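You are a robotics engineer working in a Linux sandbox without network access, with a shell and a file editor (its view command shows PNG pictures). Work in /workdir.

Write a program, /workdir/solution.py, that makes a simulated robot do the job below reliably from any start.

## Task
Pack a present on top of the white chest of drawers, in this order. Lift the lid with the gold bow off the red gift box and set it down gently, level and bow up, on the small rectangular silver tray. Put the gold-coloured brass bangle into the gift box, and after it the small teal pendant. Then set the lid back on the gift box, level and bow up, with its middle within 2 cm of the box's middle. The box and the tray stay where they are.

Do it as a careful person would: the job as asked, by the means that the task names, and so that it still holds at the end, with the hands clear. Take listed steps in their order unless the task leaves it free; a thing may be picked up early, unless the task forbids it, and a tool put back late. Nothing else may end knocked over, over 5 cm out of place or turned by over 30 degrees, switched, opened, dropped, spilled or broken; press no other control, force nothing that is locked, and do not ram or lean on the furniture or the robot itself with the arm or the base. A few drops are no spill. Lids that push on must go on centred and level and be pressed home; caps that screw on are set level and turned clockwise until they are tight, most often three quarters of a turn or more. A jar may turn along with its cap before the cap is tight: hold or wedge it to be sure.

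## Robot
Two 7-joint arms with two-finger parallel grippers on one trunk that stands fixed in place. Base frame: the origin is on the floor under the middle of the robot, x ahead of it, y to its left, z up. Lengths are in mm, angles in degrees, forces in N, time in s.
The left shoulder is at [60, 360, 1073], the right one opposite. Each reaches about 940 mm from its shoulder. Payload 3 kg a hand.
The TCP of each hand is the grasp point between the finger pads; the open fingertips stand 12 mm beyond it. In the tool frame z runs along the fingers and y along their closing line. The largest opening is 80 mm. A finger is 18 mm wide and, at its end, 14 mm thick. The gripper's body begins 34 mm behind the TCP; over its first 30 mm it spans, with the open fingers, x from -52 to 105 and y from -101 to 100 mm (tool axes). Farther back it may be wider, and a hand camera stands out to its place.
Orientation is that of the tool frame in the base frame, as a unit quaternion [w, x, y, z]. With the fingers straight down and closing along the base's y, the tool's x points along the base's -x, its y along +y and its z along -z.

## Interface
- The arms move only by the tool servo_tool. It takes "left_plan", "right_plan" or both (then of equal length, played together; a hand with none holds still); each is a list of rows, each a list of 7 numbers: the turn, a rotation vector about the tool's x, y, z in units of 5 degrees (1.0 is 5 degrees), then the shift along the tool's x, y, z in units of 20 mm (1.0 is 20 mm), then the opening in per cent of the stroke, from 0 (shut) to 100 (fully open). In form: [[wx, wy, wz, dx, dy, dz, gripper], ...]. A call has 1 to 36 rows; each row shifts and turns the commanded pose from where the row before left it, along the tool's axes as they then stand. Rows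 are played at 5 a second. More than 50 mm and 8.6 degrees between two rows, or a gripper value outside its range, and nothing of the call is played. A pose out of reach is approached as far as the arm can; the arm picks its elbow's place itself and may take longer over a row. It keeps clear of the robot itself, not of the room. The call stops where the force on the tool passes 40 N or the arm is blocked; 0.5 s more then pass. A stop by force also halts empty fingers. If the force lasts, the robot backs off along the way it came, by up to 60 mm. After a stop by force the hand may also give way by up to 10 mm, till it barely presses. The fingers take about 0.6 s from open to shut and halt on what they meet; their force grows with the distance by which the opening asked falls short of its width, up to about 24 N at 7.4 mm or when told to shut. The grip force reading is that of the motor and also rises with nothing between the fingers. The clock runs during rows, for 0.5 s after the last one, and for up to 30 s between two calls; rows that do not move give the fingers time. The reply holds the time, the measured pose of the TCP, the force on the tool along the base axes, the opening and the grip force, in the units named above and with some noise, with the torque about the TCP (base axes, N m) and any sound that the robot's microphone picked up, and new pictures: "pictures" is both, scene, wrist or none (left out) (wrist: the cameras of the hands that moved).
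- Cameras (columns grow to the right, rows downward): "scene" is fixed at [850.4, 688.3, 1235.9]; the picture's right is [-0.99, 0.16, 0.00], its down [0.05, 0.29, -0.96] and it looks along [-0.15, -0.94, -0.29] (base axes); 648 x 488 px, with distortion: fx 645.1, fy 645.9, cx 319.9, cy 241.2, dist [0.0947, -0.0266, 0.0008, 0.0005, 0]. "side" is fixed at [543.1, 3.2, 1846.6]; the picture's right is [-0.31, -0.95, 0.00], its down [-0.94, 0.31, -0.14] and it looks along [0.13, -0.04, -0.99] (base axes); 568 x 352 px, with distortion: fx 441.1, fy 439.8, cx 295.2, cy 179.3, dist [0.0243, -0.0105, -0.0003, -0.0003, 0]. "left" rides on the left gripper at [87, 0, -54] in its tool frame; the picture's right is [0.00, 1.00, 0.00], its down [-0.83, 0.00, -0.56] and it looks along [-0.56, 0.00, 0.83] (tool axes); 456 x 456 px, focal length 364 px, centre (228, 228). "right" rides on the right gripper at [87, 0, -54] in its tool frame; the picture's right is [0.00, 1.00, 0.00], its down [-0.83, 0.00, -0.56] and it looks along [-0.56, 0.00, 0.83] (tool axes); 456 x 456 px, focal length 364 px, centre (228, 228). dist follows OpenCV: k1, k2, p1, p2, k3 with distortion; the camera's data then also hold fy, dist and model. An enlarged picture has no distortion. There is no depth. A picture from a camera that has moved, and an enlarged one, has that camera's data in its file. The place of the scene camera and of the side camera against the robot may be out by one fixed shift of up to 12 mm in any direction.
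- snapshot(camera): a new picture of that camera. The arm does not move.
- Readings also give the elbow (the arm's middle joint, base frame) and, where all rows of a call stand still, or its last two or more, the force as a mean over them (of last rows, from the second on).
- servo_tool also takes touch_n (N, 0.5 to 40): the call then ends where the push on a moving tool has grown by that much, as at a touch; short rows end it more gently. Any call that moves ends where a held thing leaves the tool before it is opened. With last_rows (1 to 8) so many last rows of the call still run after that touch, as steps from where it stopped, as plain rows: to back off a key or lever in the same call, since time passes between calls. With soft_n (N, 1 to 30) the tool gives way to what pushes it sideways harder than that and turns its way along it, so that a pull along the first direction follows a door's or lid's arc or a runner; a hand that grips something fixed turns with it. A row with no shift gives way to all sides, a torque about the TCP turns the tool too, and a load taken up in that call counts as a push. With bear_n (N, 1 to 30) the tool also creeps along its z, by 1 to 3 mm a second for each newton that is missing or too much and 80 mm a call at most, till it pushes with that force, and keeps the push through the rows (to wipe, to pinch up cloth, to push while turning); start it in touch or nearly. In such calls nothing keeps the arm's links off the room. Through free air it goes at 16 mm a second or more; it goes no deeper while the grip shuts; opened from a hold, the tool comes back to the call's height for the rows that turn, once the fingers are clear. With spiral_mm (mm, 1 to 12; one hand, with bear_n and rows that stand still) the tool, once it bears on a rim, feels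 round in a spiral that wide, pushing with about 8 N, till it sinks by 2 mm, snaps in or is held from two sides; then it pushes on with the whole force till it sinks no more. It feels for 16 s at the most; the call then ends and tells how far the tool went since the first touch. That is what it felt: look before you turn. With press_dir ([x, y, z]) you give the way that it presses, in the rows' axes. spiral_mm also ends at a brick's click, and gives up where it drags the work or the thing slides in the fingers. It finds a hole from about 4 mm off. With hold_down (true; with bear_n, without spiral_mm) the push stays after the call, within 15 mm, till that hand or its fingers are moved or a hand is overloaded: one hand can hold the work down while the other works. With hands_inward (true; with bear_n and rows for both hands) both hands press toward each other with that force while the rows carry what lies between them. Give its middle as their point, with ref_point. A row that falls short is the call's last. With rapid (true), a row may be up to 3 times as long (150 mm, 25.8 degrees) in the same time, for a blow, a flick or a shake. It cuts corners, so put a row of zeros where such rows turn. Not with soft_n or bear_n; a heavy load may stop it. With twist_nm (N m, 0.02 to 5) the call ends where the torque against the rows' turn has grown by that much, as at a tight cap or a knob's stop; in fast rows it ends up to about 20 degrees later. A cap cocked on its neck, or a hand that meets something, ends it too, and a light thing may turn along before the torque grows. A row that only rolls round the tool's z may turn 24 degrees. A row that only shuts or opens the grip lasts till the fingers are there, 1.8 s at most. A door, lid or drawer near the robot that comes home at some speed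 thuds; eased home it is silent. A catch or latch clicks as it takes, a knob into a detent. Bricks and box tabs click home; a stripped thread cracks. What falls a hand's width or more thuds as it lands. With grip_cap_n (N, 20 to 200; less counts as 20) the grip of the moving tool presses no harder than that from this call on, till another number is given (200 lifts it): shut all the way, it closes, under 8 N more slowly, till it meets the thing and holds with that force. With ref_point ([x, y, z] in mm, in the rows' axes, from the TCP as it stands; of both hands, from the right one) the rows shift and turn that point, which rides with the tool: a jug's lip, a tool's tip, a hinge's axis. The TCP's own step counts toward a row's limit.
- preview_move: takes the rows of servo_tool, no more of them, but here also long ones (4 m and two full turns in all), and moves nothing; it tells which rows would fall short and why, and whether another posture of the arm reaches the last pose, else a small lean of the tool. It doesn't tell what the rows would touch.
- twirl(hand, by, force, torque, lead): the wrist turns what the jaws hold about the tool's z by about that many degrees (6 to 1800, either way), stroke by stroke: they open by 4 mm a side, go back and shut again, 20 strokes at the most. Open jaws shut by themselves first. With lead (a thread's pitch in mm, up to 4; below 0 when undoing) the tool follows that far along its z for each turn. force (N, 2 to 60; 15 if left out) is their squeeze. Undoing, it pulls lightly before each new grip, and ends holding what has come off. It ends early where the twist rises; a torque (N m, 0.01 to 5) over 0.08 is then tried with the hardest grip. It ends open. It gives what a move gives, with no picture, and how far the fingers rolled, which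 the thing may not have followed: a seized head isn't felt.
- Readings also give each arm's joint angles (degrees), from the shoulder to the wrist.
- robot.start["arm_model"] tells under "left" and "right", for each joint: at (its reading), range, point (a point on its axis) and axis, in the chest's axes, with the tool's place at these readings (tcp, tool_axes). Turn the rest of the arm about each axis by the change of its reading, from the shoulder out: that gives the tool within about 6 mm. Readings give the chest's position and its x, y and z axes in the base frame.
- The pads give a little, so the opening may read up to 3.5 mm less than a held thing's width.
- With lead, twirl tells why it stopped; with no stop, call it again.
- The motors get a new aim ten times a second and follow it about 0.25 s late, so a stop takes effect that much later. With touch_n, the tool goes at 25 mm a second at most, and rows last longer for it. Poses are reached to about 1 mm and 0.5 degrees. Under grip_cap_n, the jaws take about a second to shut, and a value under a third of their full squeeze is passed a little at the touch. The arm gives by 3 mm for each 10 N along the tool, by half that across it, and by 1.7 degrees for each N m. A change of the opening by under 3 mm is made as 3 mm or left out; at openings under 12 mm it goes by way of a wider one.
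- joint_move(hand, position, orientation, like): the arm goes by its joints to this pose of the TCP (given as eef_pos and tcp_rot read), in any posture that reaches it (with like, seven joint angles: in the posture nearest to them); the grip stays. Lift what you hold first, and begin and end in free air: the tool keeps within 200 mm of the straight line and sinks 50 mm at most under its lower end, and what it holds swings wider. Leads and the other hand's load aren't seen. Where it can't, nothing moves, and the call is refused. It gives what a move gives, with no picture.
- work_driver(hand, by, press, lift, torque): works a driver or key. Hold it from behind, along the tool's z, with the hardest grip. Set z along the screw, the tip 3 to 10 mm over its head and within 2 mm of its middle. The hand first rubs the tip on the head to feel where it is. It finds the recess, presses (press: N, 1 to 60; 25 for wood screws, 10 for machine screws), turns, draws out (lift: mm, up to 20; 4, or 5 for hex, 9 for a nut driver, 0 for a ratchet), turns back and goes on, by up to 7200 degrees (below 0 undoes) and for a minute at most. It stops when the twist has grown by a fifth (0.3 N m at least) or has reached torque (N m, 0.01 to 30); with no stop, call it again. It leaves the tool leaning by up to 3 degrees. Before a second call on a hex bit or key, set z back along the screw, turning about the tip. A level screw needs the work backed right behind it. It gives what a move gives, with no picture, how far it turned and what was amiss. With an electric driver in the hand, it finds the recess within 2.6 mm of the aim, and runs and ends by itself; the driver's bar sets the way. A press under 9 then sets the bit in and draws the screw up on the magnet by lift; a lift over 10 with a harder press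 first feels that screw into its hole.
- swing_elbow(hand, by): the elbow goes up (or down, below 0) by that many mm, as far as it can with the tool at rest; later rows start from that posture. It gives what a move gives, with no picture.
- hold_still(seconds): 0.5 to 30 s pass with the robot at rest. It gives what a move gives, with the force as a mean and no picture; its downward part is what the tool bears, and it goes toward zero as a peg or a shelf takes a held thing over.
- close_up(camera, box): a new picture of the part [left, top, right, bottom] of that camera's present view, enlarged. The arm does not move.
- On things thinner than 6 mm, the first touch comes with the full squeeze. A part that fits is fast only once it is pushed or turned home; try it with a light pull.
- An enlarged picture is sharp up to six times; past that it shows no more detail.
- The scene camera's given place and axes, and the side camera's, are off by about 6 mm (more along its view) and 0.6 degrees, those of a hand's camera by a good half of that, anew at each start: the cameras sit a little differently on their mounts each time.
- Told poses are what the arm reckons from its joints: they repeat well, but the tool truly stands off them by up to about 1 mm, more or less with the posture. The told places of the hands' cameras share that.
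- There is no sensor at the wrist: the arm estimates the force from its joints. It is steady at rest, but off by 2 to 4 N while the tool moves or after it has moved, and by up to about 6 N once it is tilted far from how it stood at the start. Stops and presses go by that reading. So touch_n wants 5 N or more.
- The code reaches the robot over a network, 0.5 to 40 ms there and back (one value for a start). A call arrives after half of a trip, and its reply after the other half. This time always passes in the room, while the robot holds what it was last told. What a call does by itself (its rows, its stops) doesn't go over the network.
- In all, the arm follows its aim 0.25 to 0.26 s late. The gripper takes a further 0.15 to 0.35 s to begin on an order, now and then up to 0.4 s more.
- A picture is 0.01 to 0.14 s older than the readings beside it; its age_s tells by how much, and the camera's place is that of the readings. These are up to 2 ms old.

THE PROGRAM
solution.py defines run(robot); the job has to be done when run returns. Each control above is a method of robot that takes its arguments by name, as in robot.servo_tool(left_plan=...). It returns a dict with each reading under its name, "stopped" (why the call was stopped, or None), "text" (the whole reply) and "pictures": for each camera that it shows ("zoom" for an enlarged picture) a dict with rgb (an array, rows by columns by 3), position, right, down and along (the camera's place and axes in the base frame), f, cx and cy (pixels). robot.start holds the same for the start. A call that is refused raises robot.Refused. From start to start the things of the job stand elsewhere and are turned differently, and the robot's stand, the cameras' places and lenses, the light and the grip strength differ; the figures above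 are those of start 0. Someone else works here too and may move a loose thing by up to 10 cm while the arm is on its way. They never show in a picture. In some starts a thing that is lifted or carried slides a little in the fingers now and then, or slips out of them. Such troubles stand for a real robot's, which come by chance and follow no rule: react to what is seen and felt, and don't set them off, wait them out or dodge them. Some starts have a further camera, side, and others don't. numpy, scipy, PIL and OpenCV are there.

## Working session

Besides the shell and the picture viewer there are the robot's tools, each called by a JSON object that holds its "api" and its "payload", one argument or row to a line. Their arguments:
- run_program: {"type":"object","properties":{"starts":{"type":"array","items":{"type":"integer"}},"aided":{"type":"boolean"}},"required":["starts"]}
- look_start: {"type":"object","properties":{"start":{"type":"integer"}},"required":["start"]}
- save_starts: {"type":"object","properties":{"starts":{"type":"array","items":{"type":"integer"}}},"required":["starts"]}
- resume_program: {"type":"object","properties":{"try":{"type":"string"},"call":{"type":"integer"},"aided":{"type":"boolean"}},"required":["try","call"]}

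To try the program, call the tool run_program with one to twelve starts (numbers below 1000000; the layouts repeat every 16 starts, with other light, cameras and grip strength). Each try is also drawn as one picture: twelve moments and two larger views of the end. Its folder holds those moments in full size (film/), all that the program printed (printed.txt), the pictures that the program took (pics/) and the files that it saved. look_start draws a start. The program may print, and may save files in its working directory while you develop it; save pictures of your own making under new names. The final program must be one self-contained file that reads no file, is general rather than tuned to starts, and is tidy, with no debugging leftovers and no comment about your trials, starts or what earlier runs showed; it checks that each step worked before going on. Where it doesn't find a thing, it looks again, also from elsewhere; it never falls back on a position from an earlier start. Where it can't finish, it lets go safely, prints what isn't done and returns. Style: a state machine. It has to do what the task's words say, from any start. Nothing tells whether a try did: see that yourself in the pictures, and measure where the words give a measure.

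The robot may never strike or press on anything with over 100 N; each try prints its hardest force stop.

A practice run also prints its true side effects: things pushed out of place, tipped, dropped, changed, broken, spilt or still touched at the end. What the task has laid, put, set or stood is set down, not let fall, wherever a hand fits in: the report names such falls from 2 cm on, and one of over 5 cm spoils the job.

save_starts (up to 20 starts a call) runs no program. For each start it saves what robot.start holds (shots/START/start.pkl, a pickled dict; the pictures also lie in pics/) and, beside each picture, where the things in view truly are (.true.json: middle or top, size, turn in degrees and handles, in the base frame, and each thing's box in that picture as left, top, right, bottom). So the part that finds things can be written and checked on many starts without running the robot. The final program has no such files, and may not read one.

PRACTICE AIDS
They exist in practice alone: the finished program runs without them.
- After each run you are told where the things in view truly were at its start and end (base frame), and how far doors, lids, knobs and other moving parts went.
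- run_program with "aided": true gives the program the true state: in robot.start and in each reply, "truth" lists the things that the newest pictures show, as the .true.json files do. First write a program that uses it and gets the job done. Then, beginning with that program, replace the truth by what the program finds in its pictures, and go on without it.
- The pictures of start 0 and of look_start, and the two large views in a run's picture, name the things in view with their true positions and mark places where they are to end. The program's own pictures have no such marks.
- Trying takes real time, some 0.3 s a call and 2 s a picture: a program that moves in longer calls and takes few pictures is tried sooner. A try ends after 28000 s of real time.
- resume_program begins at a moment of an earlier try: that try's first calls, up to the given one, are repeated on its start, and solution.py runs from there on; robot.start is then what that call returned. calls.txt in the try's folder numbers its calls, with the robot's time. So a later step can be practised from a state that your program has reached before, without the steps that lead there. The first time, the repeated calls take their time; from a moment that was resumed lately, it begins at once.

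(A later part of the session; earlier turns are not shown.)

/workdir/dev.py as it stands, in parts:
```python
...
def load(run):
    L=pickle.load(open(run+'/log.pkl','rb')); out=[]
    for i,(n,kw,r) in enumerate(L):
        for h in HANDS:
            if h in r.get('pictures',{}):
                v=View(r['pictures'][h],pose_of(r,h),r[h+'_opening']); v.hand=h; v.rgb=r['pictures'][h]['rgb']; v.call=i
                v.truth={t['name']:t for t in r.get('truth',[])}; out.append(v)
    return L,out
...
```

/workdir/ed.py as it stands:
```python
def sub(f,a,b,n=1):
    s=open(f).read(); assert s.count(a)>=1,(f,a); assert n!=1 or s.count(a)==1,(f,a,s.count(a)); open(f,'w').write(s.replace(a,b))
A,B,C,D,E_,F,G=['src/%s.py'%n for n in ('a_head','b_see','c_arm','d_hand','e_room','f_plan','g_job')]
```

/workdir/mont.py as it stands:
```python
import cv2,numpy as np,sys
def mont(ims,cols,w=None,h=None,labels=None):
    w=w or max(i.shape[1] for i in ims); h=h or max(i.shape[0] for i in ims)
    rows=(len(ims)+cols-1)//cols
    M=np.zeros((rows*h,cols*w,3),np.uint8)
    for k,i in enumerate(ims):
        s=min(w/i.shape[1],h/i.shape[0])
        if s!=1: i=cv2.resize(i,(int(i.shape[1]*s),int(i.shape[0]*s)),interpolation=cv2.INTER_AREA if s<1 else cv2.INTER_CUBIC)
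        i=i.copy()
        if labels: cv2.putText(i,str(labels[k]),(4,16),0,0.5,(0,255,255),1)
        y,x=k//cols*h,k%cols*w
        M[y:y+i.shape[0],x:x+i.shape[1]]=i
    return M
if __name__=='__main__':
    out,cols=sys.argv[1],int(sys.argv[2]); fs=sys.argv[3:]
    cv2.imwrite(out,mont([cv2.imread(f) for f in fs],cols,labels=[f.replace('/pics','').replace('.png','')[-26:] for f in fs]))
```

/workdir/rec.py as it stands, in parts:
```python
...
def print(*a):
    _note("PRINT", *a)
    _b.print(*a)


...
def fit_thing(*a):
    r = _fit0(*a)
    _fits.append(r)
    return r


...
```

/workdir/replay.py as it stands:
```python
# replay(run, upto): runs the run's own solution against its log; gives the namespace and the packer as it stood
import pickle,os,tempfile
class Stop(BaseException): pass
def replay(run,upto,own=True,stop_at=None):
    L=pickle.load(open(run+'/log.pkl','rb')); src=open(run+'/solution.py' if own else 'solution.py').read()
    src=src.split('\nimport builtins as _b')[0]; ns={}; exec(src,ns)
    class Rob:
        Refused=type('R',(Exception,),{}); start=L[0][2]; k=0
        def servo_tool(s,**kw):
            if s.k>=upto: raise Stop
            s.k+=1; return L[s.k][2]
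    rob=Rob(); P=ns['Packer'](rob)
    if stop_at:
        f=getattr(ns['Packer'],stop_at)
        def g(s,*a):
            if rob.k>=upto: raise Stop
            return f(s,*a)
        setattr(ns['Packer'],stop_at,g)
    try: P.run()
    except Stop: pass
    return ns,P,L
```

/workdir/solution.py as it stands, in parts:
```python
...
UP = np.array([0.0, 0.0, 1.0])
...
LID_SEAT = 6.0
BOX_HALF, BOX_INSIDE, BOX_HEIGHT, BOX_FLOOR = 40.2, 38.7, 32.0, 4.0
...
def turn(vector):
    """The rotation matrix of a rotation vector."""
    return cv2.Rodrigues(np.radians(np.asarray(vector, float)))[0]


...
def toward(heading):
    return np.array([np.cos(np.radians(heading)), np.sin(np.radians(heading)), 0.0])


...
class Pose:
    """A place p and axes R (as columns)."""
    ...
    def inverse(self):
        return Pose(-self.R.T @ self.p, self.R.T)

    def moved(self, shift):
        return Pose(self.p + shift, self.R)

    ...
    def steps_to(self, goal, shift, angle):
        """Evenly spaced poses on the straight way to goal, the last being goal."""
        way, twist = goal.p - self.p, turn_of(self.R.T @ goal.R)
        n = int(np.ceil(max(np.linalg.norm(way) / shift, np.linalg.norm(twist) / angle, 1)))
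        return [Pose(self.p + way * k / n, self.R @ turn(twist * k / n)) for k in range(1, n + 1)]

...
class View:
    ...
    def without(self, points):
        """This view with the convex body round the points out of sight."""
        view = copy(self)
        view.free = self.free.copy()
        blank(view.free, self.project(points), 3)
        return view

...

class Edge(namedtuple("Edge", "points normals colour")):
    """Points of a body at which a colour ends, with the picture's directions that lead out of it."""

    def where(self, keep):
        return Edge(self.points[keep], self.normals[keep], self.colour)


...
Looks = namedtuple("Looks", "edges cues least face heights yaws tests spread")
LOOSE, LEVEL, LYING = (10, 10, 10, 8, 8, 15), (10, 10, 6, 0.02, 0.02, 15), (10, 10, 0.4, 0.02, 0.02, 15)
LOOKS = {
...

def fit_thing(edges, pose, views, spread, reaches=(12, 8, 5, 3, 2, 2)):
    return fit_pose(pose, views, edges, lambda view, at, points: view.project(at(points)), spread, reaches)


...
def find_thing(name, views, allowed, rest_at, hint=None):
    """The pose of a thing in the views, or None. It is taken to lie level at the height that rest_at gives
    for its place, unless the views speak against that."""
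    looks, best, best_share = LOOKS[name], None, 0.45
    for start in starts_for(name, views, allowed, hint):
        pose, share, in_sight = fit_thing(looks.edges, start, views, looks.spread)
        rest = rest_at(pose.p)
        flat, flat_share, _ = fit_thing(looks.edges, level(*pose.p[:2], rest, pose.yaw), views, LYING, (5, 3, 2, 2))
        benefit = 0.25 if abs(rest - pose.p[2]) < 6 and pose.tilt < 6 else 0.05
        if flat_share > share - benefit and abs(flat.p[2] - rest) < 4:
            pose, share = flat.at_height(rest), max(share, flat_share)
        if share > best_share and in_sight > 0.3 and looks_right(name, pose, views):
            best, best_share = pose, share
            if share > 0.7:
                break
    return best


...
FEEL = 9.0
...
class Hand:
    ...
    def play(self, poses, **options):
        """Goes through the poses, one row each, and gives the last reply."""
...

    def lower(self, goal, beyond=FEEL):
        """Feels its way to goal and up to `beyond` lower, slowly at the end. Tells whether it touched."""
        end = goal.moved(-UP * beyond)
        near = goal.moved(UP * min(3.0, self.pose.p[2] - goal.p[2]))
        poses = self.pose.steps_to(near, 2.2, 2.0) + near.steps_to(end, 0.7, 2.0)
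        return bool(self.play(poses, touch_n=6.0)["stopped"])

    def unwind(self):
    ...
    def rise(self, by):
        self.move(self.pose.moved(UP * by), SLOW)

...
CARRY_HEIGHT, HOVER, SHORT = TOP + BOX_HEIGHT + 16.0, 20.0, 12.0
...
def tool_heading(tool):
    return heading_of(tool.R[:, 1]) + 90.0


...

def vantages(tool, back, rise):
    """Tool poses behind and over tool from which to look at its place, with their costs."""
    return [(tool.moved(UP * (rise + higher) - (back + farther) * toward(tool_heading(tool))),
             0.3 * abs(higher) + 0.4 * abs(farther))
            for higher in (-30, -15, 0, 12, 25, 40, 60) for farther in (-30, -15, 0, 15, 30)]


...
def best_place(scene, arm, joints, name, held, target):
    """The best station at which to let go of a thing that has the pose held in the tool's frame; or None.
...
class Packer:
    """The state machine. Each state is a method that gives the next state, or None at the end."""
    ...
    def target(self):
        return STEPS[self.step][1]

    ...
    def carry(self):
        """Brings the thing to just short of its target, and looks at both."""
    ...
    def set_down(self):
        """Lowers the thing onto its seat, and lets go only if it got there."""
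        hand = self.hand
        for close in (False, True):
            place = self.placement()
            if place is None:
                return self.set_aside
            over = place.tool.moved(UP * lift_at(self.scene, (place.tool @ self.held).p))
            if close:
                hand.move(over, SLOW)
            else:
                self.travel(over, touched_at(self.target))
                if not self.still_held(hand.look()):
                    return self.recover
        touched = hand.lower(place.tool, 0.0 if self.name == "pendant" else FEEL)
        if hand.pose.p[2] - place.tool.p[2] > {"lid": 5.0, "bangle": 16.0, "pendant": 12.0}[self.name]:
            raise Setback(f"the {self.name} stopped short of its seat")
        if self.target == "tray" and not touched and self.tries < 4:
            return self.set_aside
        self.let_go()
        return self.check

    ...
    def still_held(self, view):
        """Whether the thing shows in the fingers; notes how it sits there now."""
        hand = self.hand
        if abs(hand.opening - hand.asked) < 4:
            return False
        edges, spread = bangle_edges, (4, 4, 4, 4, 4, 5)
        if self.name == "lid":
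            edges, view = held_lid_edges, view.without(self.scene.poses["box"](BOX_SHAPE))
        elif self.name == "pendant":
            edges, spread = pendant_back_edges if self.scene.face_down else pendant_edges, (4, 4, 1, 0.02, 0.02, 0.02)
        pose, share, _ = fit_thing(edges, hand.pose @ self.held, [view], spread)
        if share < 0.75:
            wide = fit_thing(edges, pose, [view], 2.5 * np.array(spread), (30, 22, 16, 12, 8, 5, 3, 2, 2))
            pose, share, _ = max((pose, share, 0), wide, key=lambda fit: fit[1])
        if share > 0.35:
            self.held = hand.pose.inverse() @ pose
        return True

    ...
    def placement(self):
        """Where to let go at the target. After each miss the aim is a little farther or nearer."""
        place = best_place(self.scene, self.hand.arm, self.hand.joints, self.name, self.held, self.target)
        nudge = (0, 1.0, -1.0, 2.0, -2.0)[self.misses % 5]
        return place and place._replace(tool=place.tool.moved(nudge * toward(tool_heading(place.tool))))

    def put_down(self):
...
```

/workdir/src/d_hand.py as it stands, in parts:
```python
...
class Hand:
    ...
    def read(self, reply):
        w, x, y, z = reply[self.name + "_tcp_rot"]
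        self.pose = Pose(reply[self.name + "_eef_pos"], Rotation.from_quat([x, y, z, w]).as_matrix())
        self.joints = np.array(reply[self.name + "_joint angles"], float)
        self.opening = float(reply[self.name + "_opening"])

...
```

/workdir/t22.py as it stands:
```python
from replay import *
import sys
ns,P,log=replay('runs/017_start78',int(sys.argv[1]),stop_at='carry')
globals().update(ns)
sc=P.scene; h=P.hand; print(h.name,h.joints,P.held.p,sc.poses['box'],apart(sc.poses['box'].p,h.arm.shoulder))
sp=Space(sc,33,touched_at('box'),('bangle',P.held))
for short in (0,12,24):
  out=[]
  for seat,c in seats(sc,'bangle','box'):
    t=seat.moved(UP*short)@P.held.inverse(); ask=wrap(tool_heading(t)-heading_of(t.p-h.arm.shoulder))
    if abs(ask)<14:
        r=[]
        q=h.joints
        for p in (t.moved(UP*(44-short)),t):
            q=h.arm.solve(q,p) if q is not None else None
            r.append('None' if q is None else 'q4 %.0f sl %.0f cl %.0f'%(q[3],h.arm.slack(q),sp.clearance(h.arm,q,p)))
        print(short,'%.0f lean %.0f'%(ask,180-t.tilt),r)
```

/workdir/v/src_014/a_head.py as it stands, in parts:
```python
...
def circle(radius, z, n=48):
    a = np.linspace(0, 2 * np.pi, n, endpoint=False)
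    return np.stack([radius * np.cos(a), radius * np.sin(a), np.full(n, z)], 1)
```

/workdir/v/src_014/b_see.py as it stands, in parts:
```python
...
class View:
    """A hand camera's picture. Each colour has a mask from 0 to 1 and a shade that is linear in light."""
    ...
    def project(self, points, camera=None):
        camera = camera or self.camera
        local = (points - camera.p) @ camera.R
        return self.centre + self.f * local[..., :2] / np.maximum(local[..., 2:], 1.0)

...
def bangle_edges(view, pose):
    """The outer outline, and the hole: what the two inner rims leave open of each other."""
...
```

```bash
cd /workdir && for c in 94 145 222; do echo "== $c"; OMP_NUM_THREADS=1 timeout 250 python3 t22.py $c 2>&1 | tail -16; done; grep -n "still_held\|truth" runs/017_start78/trace.txt | sed -n 14,60p | cut -c1-330
```

```text
== 94
right [ 28.7  43.4  -1.3  88.8 -88.6  16.7 -75.5] [-8.85903803  0.30778107 10.3412521 ] [909.0, 0.6, 860.0] yaw 2.4 tilt 0.0 922.6303655235247
0 -13 lean 36 ['None', 'None']
0 -6 lean 36 ['None', 'None']
0 2 lean 36 ['None', 'None']
0 9 lean 36 ['None', 'None']
12 -13 lean 36 ['None', 'None']
12 -6 lean 36 ['None', 'None']
12 2 lean 36 ['None', 'None']
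12 9 lean 36 ['None', 'None']
24 -13 lean 36 ['None', 'None']
24 -6 lean 36 ['None', 'None']
24 2 lean 36 ['None', 'None']
24 9 lean 36 ['None', 'None']
== 145
== 222
64:    still_held True held [-20.6   0.3  47.4]   nfit 1 [760.5, 163.6, 889.5] yaw -18.2 tilt 0.3 0.99 0.66
73:        truth [('lid', [758.0, 163.0, 895.0], 162.0, [869.0, 921.0]), ('bangle', [872.0, 118.0, 868.0], 1.0, [860.0, 876.0]), ('box', [851.0, 13.0, 876.0], -179.0, [860.0, 892.0]), ('pendant', [701.0, -43.0, 863.0], 17.0, [860.0, 865.0])]
82:        truth [('lid', [758.0, 163.0, 895.0], 162.0, [869.0, 921.0]), ('bangle', [872.0, 118.0, 868.0], 1.0, [860.0, 876.0]), ('box', [851.0, 13.0, 876.0], -179.0, [860.0, 892.0]), ('pendant', [701.0, -43.0, 863.0], 17.0, [860.0, 865.0])]
87:        truth [('lid', [758.0, 163.0, 895.0], 162.0, [869.0, 921.0]), ('bangle', [872.0, 118.0, 868.0], 1.0, [860.0, 876.0]), ('box', [851.0, 13.0, 876.0], -179.0, [860.0, 892.0]), ('pendant', [701.0, -43.0, 863.0], 17.0, [860.0, 865.0])]
95:        truth [('lid', [758.0, 163.0, 895.0], 162.0, [869.0, 921.0]), ('bangle', [871.0, 118.0, 887.0], 1.0, [879.0, 895.0]), ('box', [851.0, 13.0, 876.0], -179.0, [860.0, 892.0]), ('pendant', [701.0, -43.0, 863.0], 17.0, [860.0, 865.0])]
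96:    still_held True held [-6.2  0.2 19.3]   nfit 1 [872.8, 118.6, 878.3] yaw -1.4 tilt 0.3 0.97 0.50
101:        truth [('lid', [758.0, 163.0, 895.0], 162.0, [869.0, 921.0]), ('bangle', [775.0, 42.0, 917.0], -35.0, [908.0, 925.0]), ('box', [907.0, -1.0, 876.0], -178.0, [860.0, 892.0]), ('pendant', [701.0, -43.0, 863.0], 17.0, [860.0, 865.0])]
102:    still_held True held [-6.5  0.1 19.7]   nfit 1 [776.3, 42.5, 907.1] yaw -38.2 tilt 0.7 0.98 0.49
116:        truth [('lid', [758.0, 163.0, 895.0], 162.0, [869.0, 921.0]), ('bangle', [743.0, 24.0, 868.0], 9.0, [860.0, 876.0]), ('box', [907.0, -1.0, 876.0], -178.0, [860.0, 892.0]), ('pendant', [701.0, -43.0, 863.0], 17.0, [860.0, 865.0])]
119:        truth [('lid', [758.0, 163.0, 895.0], 162.0, [869.0, 921.0]), ('bangle', [743.0, 24.0, 868.0], 9.0, [860.0, 876.0]), ('box', [907.0, -1.0, 876.0], -178.0, [860.0, 892.0]), ('pendant', [701.0, -43.0, 863.0], 17.0, [860.0, 865.0])]
122:        truth [('lid', [758.0, 163.0, 895.0], 162.0, [869.0, 921.0]), ('bangle', [743.0, 24.0, 868.0], 9.0, [860.0, 876.0]), ('box', [907.0, -1.0, 876.0], -178.0, [860.0, 892.0]), ('pendant', [701.0, -43.0, 863.0], 17.0, [860.0, 865.0])]
127:        truth [('lid', [758.0, 163.0, 895.0], 162.0, [869.0, 921.0]), ('bangle', [743.0, 24.0, 868.0], 9.0, [860.0, 876.0]), ('box', [907.0, -1.0, 876.0], -178.0, [860.0, 892.0]), ('pendant', [701.0, -43.0, 863.0], 17.0, [860.0, 865.0])]
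130:        truth [('lid', [758.0, 163.0, 895.0], 162.0, [869.0, 921.0]), ('bangle', [743.0, 24.0, 868.0], 9.0, [860.0, 876.0]), ('box', [907.0, -1.0, 876.0], -178.0, [860.0, 892.0]), ('pendant', [701.0, -43.0, 863.0], 17.0, [860.0, 865.0])]
133:        truth [('lid', [758.0, 163.0, 895.0], 162.0, [869.0, 921.0]), ('bangle', [743.0, 24.0, 868.0], 9.0, [860.0, 876.0]), ('box', [907.0, -1.0, 876.0], -178.0, [860.0, 892.0]), ('pendant', [701.0, -43.0, 863.0], 17.0, [860.0, 865.0])]
162:        truth [('lid', [758.0, 163.0, 895.0], 162.0, [869.0, 921.0]), ('bangle', [743.0, 24.0, 868.0], 9.0, [860.0, 876.0]), ('box', [907.0, -1.0, 876.0], -178.0, [860.0, 892.0]), ('pendant', [701.0, -43.0, 863.0], 17.0, [860.0, 865.0])]
167:        truth [('lid', [758.0, 163.0, 895.0], 162.0, [869.0, 921.0]), ('bangle', [743.0, 24.0, 868.0], 9.0, [860.0, 876.0]), ('box', [907.0, -1.0, 876.0], -178.0, [860.0, 892.0]), ('pendant', [701.0, -43.0, 863.0], 17.0, [860.0, 865.0])]
175:        truth [('lid', [758.0, 163.0, 895.0], 162.0, [869.0, 921.0]), ('bangle', [743.0, 24.0, 888.0], 9.0, [880.0, 896.0]), ('box', [907.0, -1.0, 876.0], -178.0, [860.0, 892.0]), ('pendant', [701.0, -43.0, 863.0], 17.0, [860.0, 865.0])]
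176:    still_held True held [-8.9  0.3 10.3]   nfit 1 [744.6, 24.4, 886.4] yaw 19.3 tilt 14.3 0.80 0.35
191:        truth [('lid', [758.0, 163.0, 895.0], 162.0, [869.0, 921.0]), ('bangle', [772.0, 20.0, 868.0], 50.0, [860.0, 876.0]), ('box', [907.0, -1.0, 876.0], -178.0, [860.0, 892.0]), ('pendant', [701.0, -43.0, 863.0], 17.0, [860.0, 865.0])]
194:        truth [('lid', [758.0, 163.0, 895.0], 162.0, [869.0, 921.0]), ('bangle', [772.0, 20.0, 868.0], 50.0, [860.0, 876.0]), ('box', [907.0, -1.0, 876.0], -178.0, [860.0, 892.0]), ('pendant', [701.0, -43.0, 863.0], 17.0, [860.0, 865.0])]
197:        truth [('lid', [758.0, 163.0, 895.0], 162.0, [869.0, 921.0]), ('bangle', [772.0, 20.0, 868.0], 50.0, [860.0, 876.0]), ('box', [907.0, -1.0, 876.0], -178.0, [860.0, 892.0]), ('pendant', [701.0, -43.0, 863.0], 17.0, [860.0, 865.0])]
202:        truth [('lid', [758.0, 163.0, 895.0], 162.0, [869.0, 921.0]), ('bangle', [772.0, 20.0, 868.0], 50.0, [860.0, 876.0]), ('box', [907.0, -1.0, 876.0], -178.0, [860.0, 892.0]), ('pendant', [701.0, -43.0, 863.0], 17.0, [860.0, 865.0])]
205:        truth [('lid', [758.0, 163.0, 895.0], 162.0, [869.0, 921.0]), ('bangle', [772.0, 20.0, 868.0], 50.0, [860.0, 876.0]), ('box', [907.0, -1.0, 876.0], -178.0, [860.0, 892.0]), ('pendant', [701.0, -43.0, 863.0], 17.0, [860.0, 865.0])]
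208:        truth [('lid', [758.0, 163.0, 895.0], 162.0, [869.0, 921.0]), ('bangle', [772.0, 20.0, 868.0], 50.0, [860.0, 876.0]), ('box', [907.0, -1.0, 876.0], -178.0, [860.0, 892.0]), ('pendant', [701.0, -43.0, 863.0], 17.0, [860.0, 865.0])]
236:        truth [('lid', [758.0, 163.0, 895.0], 162.0, [869.0, 921.0]), ('bangle', [772.0, 20.0, 868.0], 50.0, [860.0, 876.0]), ('box', [907.0, -1.0, 876.0], -178.0, [860.0, 892.0]), ('pendant', [701.0, -43.0, 863.0], 17.0, [860.0, 865.0])]
241:        truth [('lid', [758.0, 163.0, 895.0], 162.0, [869.0, 921.0]), ('bangle', [772.0, 20.0, 868.0], 50.0, [860.0, 876.0]), ('box', [907.0, -1.0, 876.0], -178.0, [860.0, 892.0]), ('pendant', [701.0, -43.0, 863.0], 17.0, [860.0, 865.0])]
273:        truth [('lid', [758.0, 163.0, 895.0], 162.0, [869.0, 921.0]), ('bangle', [772.0, 20.0, 868.0], 50.0, [860.0, 876.0]), ('box', [907.0, -1.0, 876.0], -178.0, [860.0, 892.0]), ('pendant', [701.0, -43.0, 863.0], 17.0, [860.0, 865.0])]
278:        truth [('lid', [758.0, 163.0, 895.0], 162.0, [869.0, 921.0]), ('bangle', [772.0, 20.0, 868.0], 50.0, [860.0, 876.0]), ('box', [907.0, -1.0, 876.0], -178.0, [860.0, 892.0]), ('pendant', [701.0, -43.0, 863.0], 17.0, [860.0, 865.0])]
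300:        truth [('lid', [758.0, 163.0, 895.0], 162.0, [869.0, 921.0]), ('bangle', [772.0, 20.0, 868.0], 50.0, [860.0, 876.0]), ('box', [907.0, -1.0, 876.0], -178.0, [860.0, 892.0]), ('pendant', [701.0, -43.0, 863.0], 17.0, [860.0, 865.0])]
305:        truth [('lid', [758.0, 163.0, 895.0], 162.0, [869.0, 921.0]), ('bangle', [772.0, 20.0, 868.0], 50.0, [860.0, 876.0]), ('box', [907.0, -1.0, 876.0], -178.0, [860.0, 892.0]), ('pendant', [701.0, -43.0, 863.0], 17.0, [860.0, 865.0])]
313:        truth [('lid', [758.0, 163.0, 895.0], 162.0, [869.0, 921.0]), ('bangle', [772.0, 19.0, 888.0], 50.0, [878.0, 898.0]), ('box', [907.0, -1.0, 876.0], -178.0, [860.0, 892.0]), ('pendant', [701.0, -43.0, 863.0], 17.0, [860.0, 865.0])]
314:    still_held True held [-12.3  -1.6  15.4]   nfit 2 [773.3, 22.5, 880.7] yaw 60.8 tilt 11.3 0.55 0.33 | [773.3, 24.1, 881.2] yaw 62.9 tilt 23.1 0.72 0.33
329:        truth [('lid', [758.0, 163.0, 895.0], 162.0, [869.0, 921.0]), ('bangle', [786.0, -22.0, 868.0], -10.0, [860.0, 876.0]), ('box', [907.0, -1.0, 876.0], -178.0, [860.0, 892.0]), ('pendant', [701.0, -43.0, 863.0], 17.0, [860.0, 865.0])]
332:        truth [('lid', [758.0, 163.0, 895.0], 162.0, [869.0, 921.0]), ('bangle', [786.0, -22.0, 868.0], -10.0, [860.0, 876.0]), ('box', [907.0, -1.0, 876.0], -178.0, [860.0, 892.0]), ('pendant', [701.0, -43.0, 863.0], 17.0, [860.0, 865.0])]
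335:        truth [('lid', [758.0, 163.0, 895.0], 162.0, [869.0, 921.0]), ('bangle', [786.0, -22.0, 868.0], -10.0, [860.0, 876.0]), ('box', [907.0, -1.0, 876.0], -178.0, [860.0, 892.0]), ('pendant', [701.0, -43.0, 863.0], 17.0, [860.0, 865.0])]
340:        truth [('lid', [758.0, 163.0, 895.0], 162.0, [869.0, 921.0]), ('bangle', [786.0, -22.0, 868.0], -10.0, [860.0, 876.0]), ('box', [907.0, -1.0, 876.0], -178.0, [860.0, 892.0]), ('pendant', [701.0, -43.0, 863.0], 17.0, [860.0, 865.0])]
343:        truth [('lid', [758.0, 163.0, 895.0], 162.0, [869.0, 921.0]), ('bangle', [786.0, -22.0, 868.0], -10.0, [860.0, 876.0]), ('box', [907.0, -1.0, 876.0], -178.0, [860.0, 892.0]), ('pendant', [701.0, -43.0, 863.0], 17.0, [860.0, 865.0])]
346:        truth [('lid', [758.0, 163.0, 895.0], 162.0, [869.0, 921.0]), ('bangle', [786.0, -22.0, 868.0], -10.0, [860.0, 876.0]), ('box', [907.0, -1.0, 876.0], -178.0, [860.0, 892.0]), ('pendant', [701.0, -43.0, 863.0], 17.0, [860.0, 865.0])]
363:        truth [('lid', [758.0, 163.0, 895.0], 162.0, [869.0, 921.0]), ('bangle', [786.0, -22.0, 868.0], -10.0, [860.0, 876.0]), ('box', [907.0, -1.0, 876.0], -178.0, [860.0, 892.0]), ('pendant', [701.0, -43.0, 863.0], 17.0, [860.0, 865.0])]
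368:        truth [('lid', [758.0, 163.0, 895.0], 162.0, [869.0, 921.0]), ('bangle', [786.0, -22.0, 868.0], -10.0, [860.0, 876.0]), ('box', [907.0, -1.0, 876.0], -178.0, [860.0, 892.0]), ('pendant', [701.0, -43.0, 863.0], 17.0, [860.0, 865.0])]
411:        truth [('lid', [758.0, 163.0, 895.0], 162.0, [869.0, 921.0]), ('bangle', [704.0, 24.0, 868.0], -16.0, [860.0, 876.0]), ('box', [907.0, -1.0, 876.0], -178.0, [860.0, 892.0]), ('pendant', [701.0, -43.0, 863.0], 17.0, [860.0, 865.0])]
416:        truth [('lid', [758.0, 163.0, 895.0], 162.0, [869.0, 921.0]), ('bangle', [704.0, 24.0, 868.0], -16.0, [860.0, 876.0]), ('box', [907.0, -1.0, 876.0], -178.0, [860.0, 892.0]), ('pendant', [701.0, -43.0, 863.0], 17.0, [860.0, 865.0])]
435:        truth [('lid', [758.0, 163.0, 895.0], 162.0, [869.0, 921.0]), ('bangle', [704.0, 24.0, 868.0], -16.0, [860.0, 876.0]), ('box', [907.0, -1.0, 876.0], -178.0, [860.0, 892.0]), ('pendant', [701.0, -43.0, 863.0], 17.0, [860.0, 865.0])]
440:        truth [('lid', [758.0, 163.0, 895.0], 162.0, [869.0, 921.0]), ('bangle', [704.0, 24.0, 868.0], -16.0, [860.0, 876.0]), ('box', [907.0, -1.0, 876.0], -178.0, [860.0, 892.0]), ('pendant', [701.0, -43.0, 863.0], 17.0, [860.0, 865.0])]
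491:        truth [('lid', [758.0, 163.0, 895.0], 162.0, [869.0, 921.0]), ('bangle', [650.0, 99.0, 868.0], -22.0, [860.0, 876.0]), ('box', [907.0, -1.0, 876.0], -178.0, [860.0, 892.0]), ('pendant', [701.0, -43.0, 863.0], 17.0, [860.0, 865.0])]
496:        truth [('lid', [758.0, 163.0, 895.0], 162.0, [869.0, 921.0]), ('bangle', [650.0, 99.0, 868.0], -22.0, [860.0, 876.0]), ('box', [907.0, -1.0, 876.0], -178.0, [860.0, 892.0]), ('pendant', [701.0, -43.0, 863.0], 17.0, [860.0, 865.0])]
546:        truth [('lid', [758.0, 163.0, 895.0], 162.0, [869.0, 921.0]), ('bangle', [650.0, 99.0, 868.0], -22.0, [860.0, 876.0]), ('box', [907.0, -1.0, 876.0], -178.0, [860.0, 892.0]), ('pendant', [701.0, -43.0, 863.0], 17.0, [860.0, 865.0])]
```

```bash
cd /workdir && cat replay.py pic.py; sed -n 168,180p runs/017_start78/trace.txt | cut -c1-220; sed -n 305,316p runs/017_start78/trace.txt | cut -c1-220
```

```text
# replay(run, upto): runs the run's own solution against its log; gives the namespace and the packer as it stood
import pickle,os,tempfile
class Stop(BaseException): pass
def replay(run,upto,own=True,stop_at=None):
    L=pickle.load(open(run+'/log.pkl','rb')); src=open(run+'/solution.py' if own else 'solution.py').read()
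    src=src.split('\nimport builtins as _b')[0]; ns={}; exec(src,ns)
    class Rob:
        Refused=type('R',(Exception,),{}); start=L[0][2]; k=0
        def servo_tool(s,**kw):
            if s.k>=upto: raise Stop
            s.k+=1; return L[s.k][2]
    rob=Rob(); P=ns['Packer'](rob)
    if stop_at:
        f=getattr(ns['Packer'],stop_at)
        def g(s,*a):
            if rob.k>=upto: raise Stop
            return f(s,*a)
        setattr(ns['Packer'],stop_at,g)
    try: P.run()
    except Stop: pass
    return ns,P,L
import pickle,sys,cv2,numpy as np
from mont import mont
# pic.py cols scale crop run:call ...
cols,sc=int(sys.argv[1]),float(sys.argv[2]); crop=eval(sys.argv[3]); ims=[];C={}
for a in sys.argv[4:]:
    run,c=a.split(':'); L=C.setdefault(run,None) or pickle.load(open('runs/%s/log.pkl'%run,'rb')); C[run]=L
    P=L[int(c)][2]['pictures']; im=list(P.values())[0]['rgb'][...,::-1]
    if crop: im=im[crop[1]:crop[3],crop[0]:crop[2]]
    ims.append(cv2.resize(np.ascontiguousarray(im),None,fx=sc,fy=sc,interpolation=cv2.INTER_CUBIC))
cv2.imwrite('v/a.png',mont(ims,cols,labels=[a[-12:] for a in sys.argv[4:]]))
    locate bangle -> [744.6, 24.7, 860.0] yaw 20.1 tilt 0.0   nfit 2 [745.1, 25.5, 861.2] yaw 20.3 tilt 9.0 0.78 0.52 | [744.6, 24.7, 860.5] yaw 21.3 tilt 0.0 0.84 0.45
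STATE grasp 1
      #90 r t=183 n=1 [742.7, 24.2, 899.5] op 11.9 F[0, -3, 1] q[29, 43, -1, 89, -89, 16, -76] 
      #91 r t=186 n=13 [742.3, 24.7, 880.2] op 11.9 F[0, -1, 3] q[29, 46, -2, 88, -91, 16, -72] 
      #92 r t=192 n=2 [742.3, 24.7, 880.1] op 32.8 F[0, -1, 2] q[29, 46, -2, 88, -91, 16, -72] 
      #93 r t=193 n=3 [742.4, 24.3, 899.7] op 32.9 F[0, -1, 0] q[29, 43, -1, 89, -89, 17, -76] 
      #94 r t=193 n=1 [742.4, 24.5, 899.8] op 33.0 F[0, -1, 0] q[29, 43, -1, 89, -89, 17, -76] PIC 
        truth [('lid', [758.0, 163.0, 895.0], 162.0, [869.0, 921.0]), ('bangle', [743.0, 24.0, 888.0], 9.0, [880.0, 896.0]), ('box', [907.0, -1.0, 876.0], -178.0, [860.0, 892.0]), ('pendant', [701.0, -43.0, 863.0], 17.0,
    still_held True held [-8.9  0.3 10.3]   nfit 1 [744.6, 24.4, 886.4] yaw 19.3 tilt 14.3 0.80 0.35
STATE carry 1
STATE set_aside 1
      #95 r t=195 n=2 [742.0, 24.6, 921.7] op 33.1 F[-1, -1, 0] q[28, 41, 0, 90, -86, 17, -79] 
      #96 r t=197 n=9 [770.1, 22.2, 922.1] op 33.2 F[0, -1, 1] q[-9, 57, 45, 85, -49, 22, -174] 
        truth [('lid', [758.0, 163.0, 895.0], 162.0, [869.0, 921.0]), ('bangle', [772.0, 20.0, 868.0], 50.0, [860.0, 876.0]), ('box', [907.0, -1.0, 876.0], -178.0, [860.0, 892.0]), ('pendant', [701.0, -43.0, 863.0], 17.0
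    locate bangle -> [773.7, 22.4, 860.5] yaw 59.8 tilt 6.1   nfit 2 [773.7, 22.4, 860.5] yaw 61.2 tilt 6.1 0.86 0.48 | [773.1, 22.1, 860.3] yaw 63.2 tilt 0.0 0.70 0.47
STATE grasp 1
      #141 l t=350 n=3 [770.1, 19.8, 899.6] op 12.5 F[-2, 0, 1] q[27, 60, 17, 62, -74, 77, -60] 
      #142 l t=353 n=13 [771.2, 19.1, 880.6] op 12.5 F[-4, 0, 1] q[28, 62, 16, 59, -74, 78, -60] 
      #143 l t=358 n=2 [771.2, 18.8, 881.2] op 33.4 F[-4, 1, 4] q[28, 62, 16, 58, -74, 78, -61] 
      #144 l t=360 n=3 [770.6, 19.0, 900.0] op 33.4 F[-2, -1, -1] q[28, 60, 16, 60, -73, 78, -62] 
      #145 l t=360 n=1 [770.6, 18.9, 900.1] op 33.5 F[-2, -1, -1] q[28, 60, 16, 60, -73, 78, -61] PIC 
        truth [('lid', [758.0, 163.0, 895.0], 162.0, [869.0, 921.0]), ('bangle', [772.0, 19.0, 888.0], 50.0, [878.0, 898.0]), ('box', [907.0, -1.0, 876.0], -178.0, [860.0, 892.0]), ('pendant', [701.0, -43.0, 863.0], 17.0
    still_held True held [-12.3  -1.6  15.4]   nfit 2 [773.3, 22.5, 880.7] yaw 60.8 tilt 11.3 0.55 0.33 | [773.3, 24.1, 881.2] yaw 62.9 tilt 23.1 0.72 0.33
STATE carry 1
STATE set_aside 1
```

```bash
cd /workdir && cat > t23.py <<'EOF'
from replay import *
import sys,cv2,numpy as np
from mont import mont
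ims=[]
for call in (94,145):
    ns,P,log=replay('runs/017_start78',call-1,stop_at='still_held')
    globals().update(ns)
    h=P.hand; r=log[call][2]; h.read(r)
    v=View(r['pictures'][h.name],h.pose,h.opening,h.mount)
    exp=h.pose@P.held
    fit,sh,ins=fit_thing(bangle_edges,exp,[v],(4,4,4,4,4,5))
    print(exp,fit,sh,ins)
    for sp in ((2,2,2,1,1,5),(2,2,1,.5,.5,5)):
        print(fit_thing(bangle_edges,exp,[v],sp,(5,3,2,2)))
    im=cv2.resize(r['pictures'][h.name]['rgb'][...,::-1].copy(),None,fx=2,fy=2,interpolation=cv2.INTER_CUBIC)
    for pose,col in ((exp,(0,255,0)),(fit,(0,0,255))):
        for e in bangle_edges(v,pose):
            for u in v.project(pose(e.points)): cv2.circle(im,tuple(int(x) for x in (u+.5)*2),1,col,-1)
    ims.append(im[200:,100:850])
cv2.imwrite('v/a.png',mont(ims,2))
EOF
OMP_NUM_THREADS=1 python3 t23.py
```

```text
[744.7, 24.5, 879.7] yaw 20.1 tilt 0.0 [744.6, 24.4, 886.4] yaw 19.3 tilt 14.3 0.8035714285714286 0.35
([744.2, 24.4, 879.9] yaw 20.8 tilt 1.0, 0.9541284403669725, np.float64(0.340625))
([744.2, 24.4, 880.0] yaw 20.6 tilt 0.6, 0.944954128440367, np.float64(0.340625))
[773.2, 22.4, 879.4] yaw 59.7 tilt 6.2 [773.3, 22.5, 880.7] yaw 60.8 tilt 11.3 0.5471698113207547 0.33125
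([773.4, 20.9, 880.8] yaw 57.4 tilt 2.5, 1.0, np.float64(0.315625))
([773.9, 21.4, 880.3] yaw 59.4 tilt 5.7, 0.5242718446601942, np.float64(0.321875))
```

View /workdir/v/a.png

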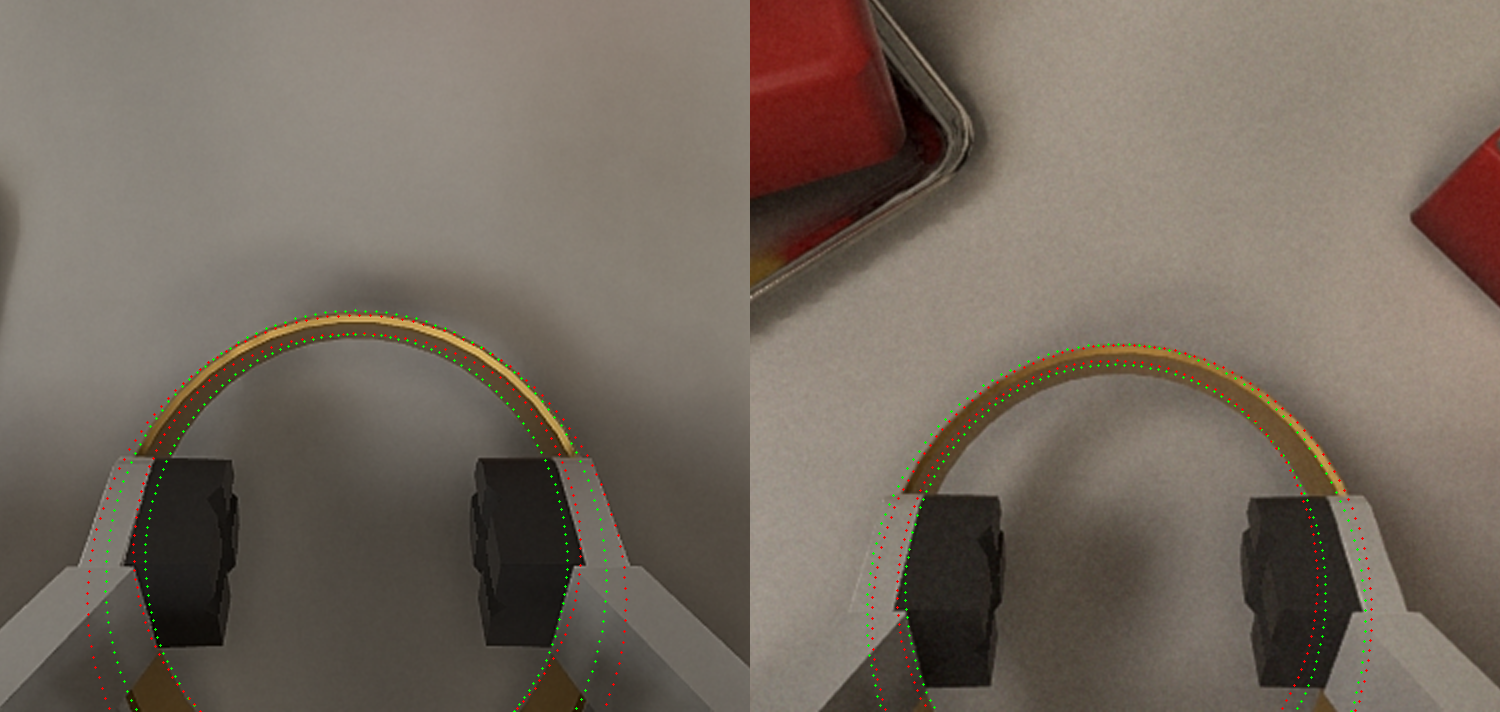

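```bash
cd /workdir && cp -r src v/src_017 && cat > t24.py <<'EOF'
# held fits: compare strategies on all aided logs
import pickle,glob,sys,numpy as np
from replay import *
rows=[]
for run in sorted(glob.glob('runs/017_*')):
    L=pickle.load(open(run+'/log.pkl','rb')); src=open(run+'/solution.py').read().split('\nimport builtins as _b')[0]; ns={}; exec(src,ns)
    class Rob:
        Refused=type('R',(Exception,),{}); start=L[0][2]; k=0
        def servo_tool(s,**kw):
            s.k+=1; return L[s.k][2]
        joint_move=servo_tool
    rob=Rob(); P=ns['Packer'](rob); f=ns['Packer'].still_held
    def g(s,view):
        h=s.hand
        if s.name!='pendant' and abs(h.opening-h.asked)>=4:
            v=view; e=ns['bangle_edges']
            if s.name=='lid': e=ns['held_lid_edges']; v=view.without(s.scene.poses['box'](ns['BOX_SHAPE']))
            t=[t for t in L[rob.k][2]['truth'] if t['name'] in ('box lid' if s.name=='lid' else 'brass bangle',)]
            rows.append((run,rob.k,s.name,h.pose@s.held,v,t[0] if t else None))
        return f(s,view)
    ns['Packer'].still_held=g
    try: P.run()
    except IndexError: pass
    for r in rows:
        if r[0]!=run: continue
        _,k,name,exp,v,t=r
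        e=ns['held_lid_edges' if name=='lid' else 'bangle_edges']
        a=ns['fit_thing'](e,exp,[v],(4,4,4,4,4,5)); b=ns['fit_thing'](e,exp,[v],(4,4,4,4,4,5),(5,3,2,2)); c=ns['fit_thing'](e,exp,[v],(2,2,2,1.5,1.5,2.5),(5,3,2,2))
        d=lambda x:'%5.1f %5.1f %5.1f t%4.1f s%.2f'%(*(x[0].p-a[0].p),x[0].tilt,x[1])
        if np.linalg.norm(a[0].p-b[0].p)>0.7 or np.linalg.norm(a[0].p-c[0].p)>0.7 or a[1]<0.85:
            print(run[-2:],k,name,'A t%.1f s%.2f z%.1f | B'%(a[0].tilt,a[1],a[0].p[2]),d(b),'| C',d(c),t and t['foot_top_z'],flush=True)
    rows.clear()
EOF
OMP_NUM_THREADS=1 timeout 570 python3 t24.py 2>&1 | grep -v '^The\|^Setback\|^Lost'
```

```text
65 122 lid A t2.4 s1.00 z905.4 | B   0.1   0.0   0.1 t 2.1 s0.99 | C   0.0  -0.1   1.1 t 1.2 s0.56 [903.0, 960.0]
70 142 lid A t0.7 s1.00 z905.4 | B   0.7   0.3   2.2 t 0.2 s0.00 | C   0.7   0.3   2.2 t 0.2 s0.00 [905.0, 958.0]
```

```bash
cd /workdir && python3 - <<'EOF'
from ed import *
sub(G,'''        pose, share, _ = fit_thing(edges, hand.pose @ self.held, [view], spread)
        if share < 0.75:
            wide = fit_thing(edges, pose, [view], 2.5 * np.array(spread), (30, 22, 16, 12, 8, 5, 3, 2, 2))
            pose, share, _ = max((pose, share, 0), wide, key=lambda fit: fit[1])
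        if share > 0.35:
''','''        expected = hand.pose @ self.held
        pose, share, _ = max((fit_thing(edges, expected, [view], spread, reaches) for reaches in (NEAR, USUAL)),
                             key=lambda fit: fit[1])
        if share < 0.75:
            wide = fit_thing(edges, pose, [view], 2.5 * np.array(spread), FAR)
            pose, share, _ = max((pose, share, 0), wide, key=lambda fit: fit[1])
        if share > 0.35:
''')
sub(B,'''def fit_thing(edges, pose, views, spread, reaches=(12, 8, 5, 3, 2, 2)):''','''def fit_thing(edges, pose, views, spread, reaches=USUAL):''')
sub(B,'''views, LYING, (5, 3, 2, 2))''','''views, LYING, NEAR)''')
sub(B,'''LOOSE, LEVEL, LYING =''','''LOOSE, LEVEL, LYING =''')
sub(B,'''class Edge(namedtuple''','''# How many pixels from where it is expected an edge is sought, round by round.
NEAR, USUAL, FAR = (5, 3, 2, 2), (12, 8, 5, 3, 2, 2), (30, 22, 16, 12, 8, 5, 3, 2, 2)


class Edge(namedtuple''')

sub(D,'''    def lower(self, goal, beyond=FEEL):
        """Feels its way to goal and up to `beyond` lower, slowly at the end. Tells whether it touched."""
        end = goal.moved(-UP * beyond)
        near = goal.moved(UP * min(3.0, self.pose.p[2] - goal.p[2]))
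        poses = self.pose.steps_to(near, 2.2, 2.0) + near.steps_to(end, 0.7, 2.0)
        return bool(self.play(poses, touch_n=6.0)["stopped"])
''','''    def lower(self, goal, beyond=FEEL, via=()):
        """Feels its way to goal and up to `beyond` lower, slowly at the end. Tells whether it touched."""
        stops, poses = [self.pose, *via], []
        for a, b in zip(stops, via):
            poses += a.steps_to(b, 2.2, 2.0) + [b]
        near = goal.moved(UP * min(3.0, stops[-1].p[2] - goal.p[2]))
        poses += stops[-1].steps_to(near, 2.2, 2.0) + near.steps_to(goal.moved(-UP * beyond), 0.7, 2.0)
        return bool(self.play(poses, touch_n=6.0)["stopped"])
''')
sub(F,'''def vantages(''','''def nesting(tool, held):
    """Tool poses that seat a lid on a box that is a few mm off: its near corner dips past the box's rim
    and is drawn in till the box lies in it; then the lid is levelled. The last pose is the seat."""
    lid, rim = tool @ held, BOX_HEIGHT - LID_SEAT
    out = min((toward(lid.yaw + angle) for angle in range(45, 360, 90)), key=lambda way: way @ tool.R[:, 2])
    dipped = Pose(lid.p + UP * (rim + 3), turn(8 * np.cross(UP, out)) @ lid.R)
    way = (dipped.moved(4 * out + 8 * UP), dipped.moved(4 * out), dipped.moved(-3.5 * out),
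           lid.moved(-3.5 * out + UP * (rim - 5)), lid.moved(-3.5 * out))
    return [pose @ held.inverse() for pose in way]


def vantages(''')
sub(G,'''        touched = hand.lower(place.tool, 0.0 if self.name == "pendant" else FEEL)
        if hand.pose.p[2] - place.tool.p[2] >''','''        *via, seat = nesting(place.tool, self.held) if self.misses and self.step == 3 else [place.tool]
        touched = hand.lower(seat, 0.0 if self.name == "pendant" else FEEL, via)
        if hand.pose.p[2] - seat.p[2] >''')
sub(G,'''        """Where to let go at the target. After each miss the aim is a little farther or nearer."""
        place = best_place(self.scene, self.hand.arm, self.hand.joints, self.name, self.held, self.target)
        nudge = (0, 1.0, -1.0, 2.0, -2.0)[self.misses % 5]
        return place and place._replace(tool=place.tool.moved(nudge * toward(tool_heading(place.tool))))
''','''        return best_place(self.scene, self.hand.arm, self.hand.joints, self.name, self.held, self.target)
''')
EOF
cat > rec_nest.py <<'EOF'


def _nest_test(self):
    state = self.unfold
    while state != self.carry:
        state = state()
    self.step = 3
    hand = self.hand
    err = np.zeros(3)
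    pl = Packer.placement
    def placement(s):
        p = pl(s)
        return p._replace(tool=p.tool.moved(err))
    Packer.placement = placement
    Packer.let_go = lambda s: None
    for e in ((0, 0), (2.5, 0), (-2.5, 0), (0, 2.5), (0, -2.5), (2.3, 2.3), (-2.3, -2.3), (2.3, -2.3), (-2.3, 2.3)):
        err[:2] = turn(UP * self.scene.poses["box"].yaw)[:2, :2] @ e
        self.misses, self.tries = 1, 5
        r = self.carry()
        if r == self.carry:
            r = self.carry()
        if r != self.set_down:
            print("odd", r); return
        try:
            r = self.set_down(); r = r.__name__
        except Setback as why:
            r = str(why)
        print(e, r, "lid z %.1f" % (hand.pose @ self.held).p[2], "box", self.scene.poses["box"], "held", self.held.p.round(1))
        hand.rise(CARRY_HEIGHT - (hand.pose @ self.held).p[2])


Packer.run = _nest_test
EOF
cat src/*.py rec.py rec_nest.py > solution.py; sed -i 's/^    for sp in .*/    for sp in ((4,4,4,4,4,5),):/' t23.py; OMP_NUM_THREADS=1 python3 t23.py
```

```text
[744.7, 24.5, 879.7] yaw 20.1 tilt 0.0 [744.6, 24.4, 886.4] yaw 19.3 tilt 14.3 0.8035714285714286 0.35
([744.2, 24.4, 879.8] yaw 20.6 tilt 1.2, 0.9357798165137615, np.float64(0.340625))
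[773.2, 22.4, 879.4] yaw 59.7 tilt 6.2 [773.3, 22.5, 880.7] yaw 60.8 tilt 11.3 0.5471698113207547 0.33125
([773.4, 21.0, 880.4] yaw 61.1 tilt 1.8, 1.0, np.float64(0.30625))
```

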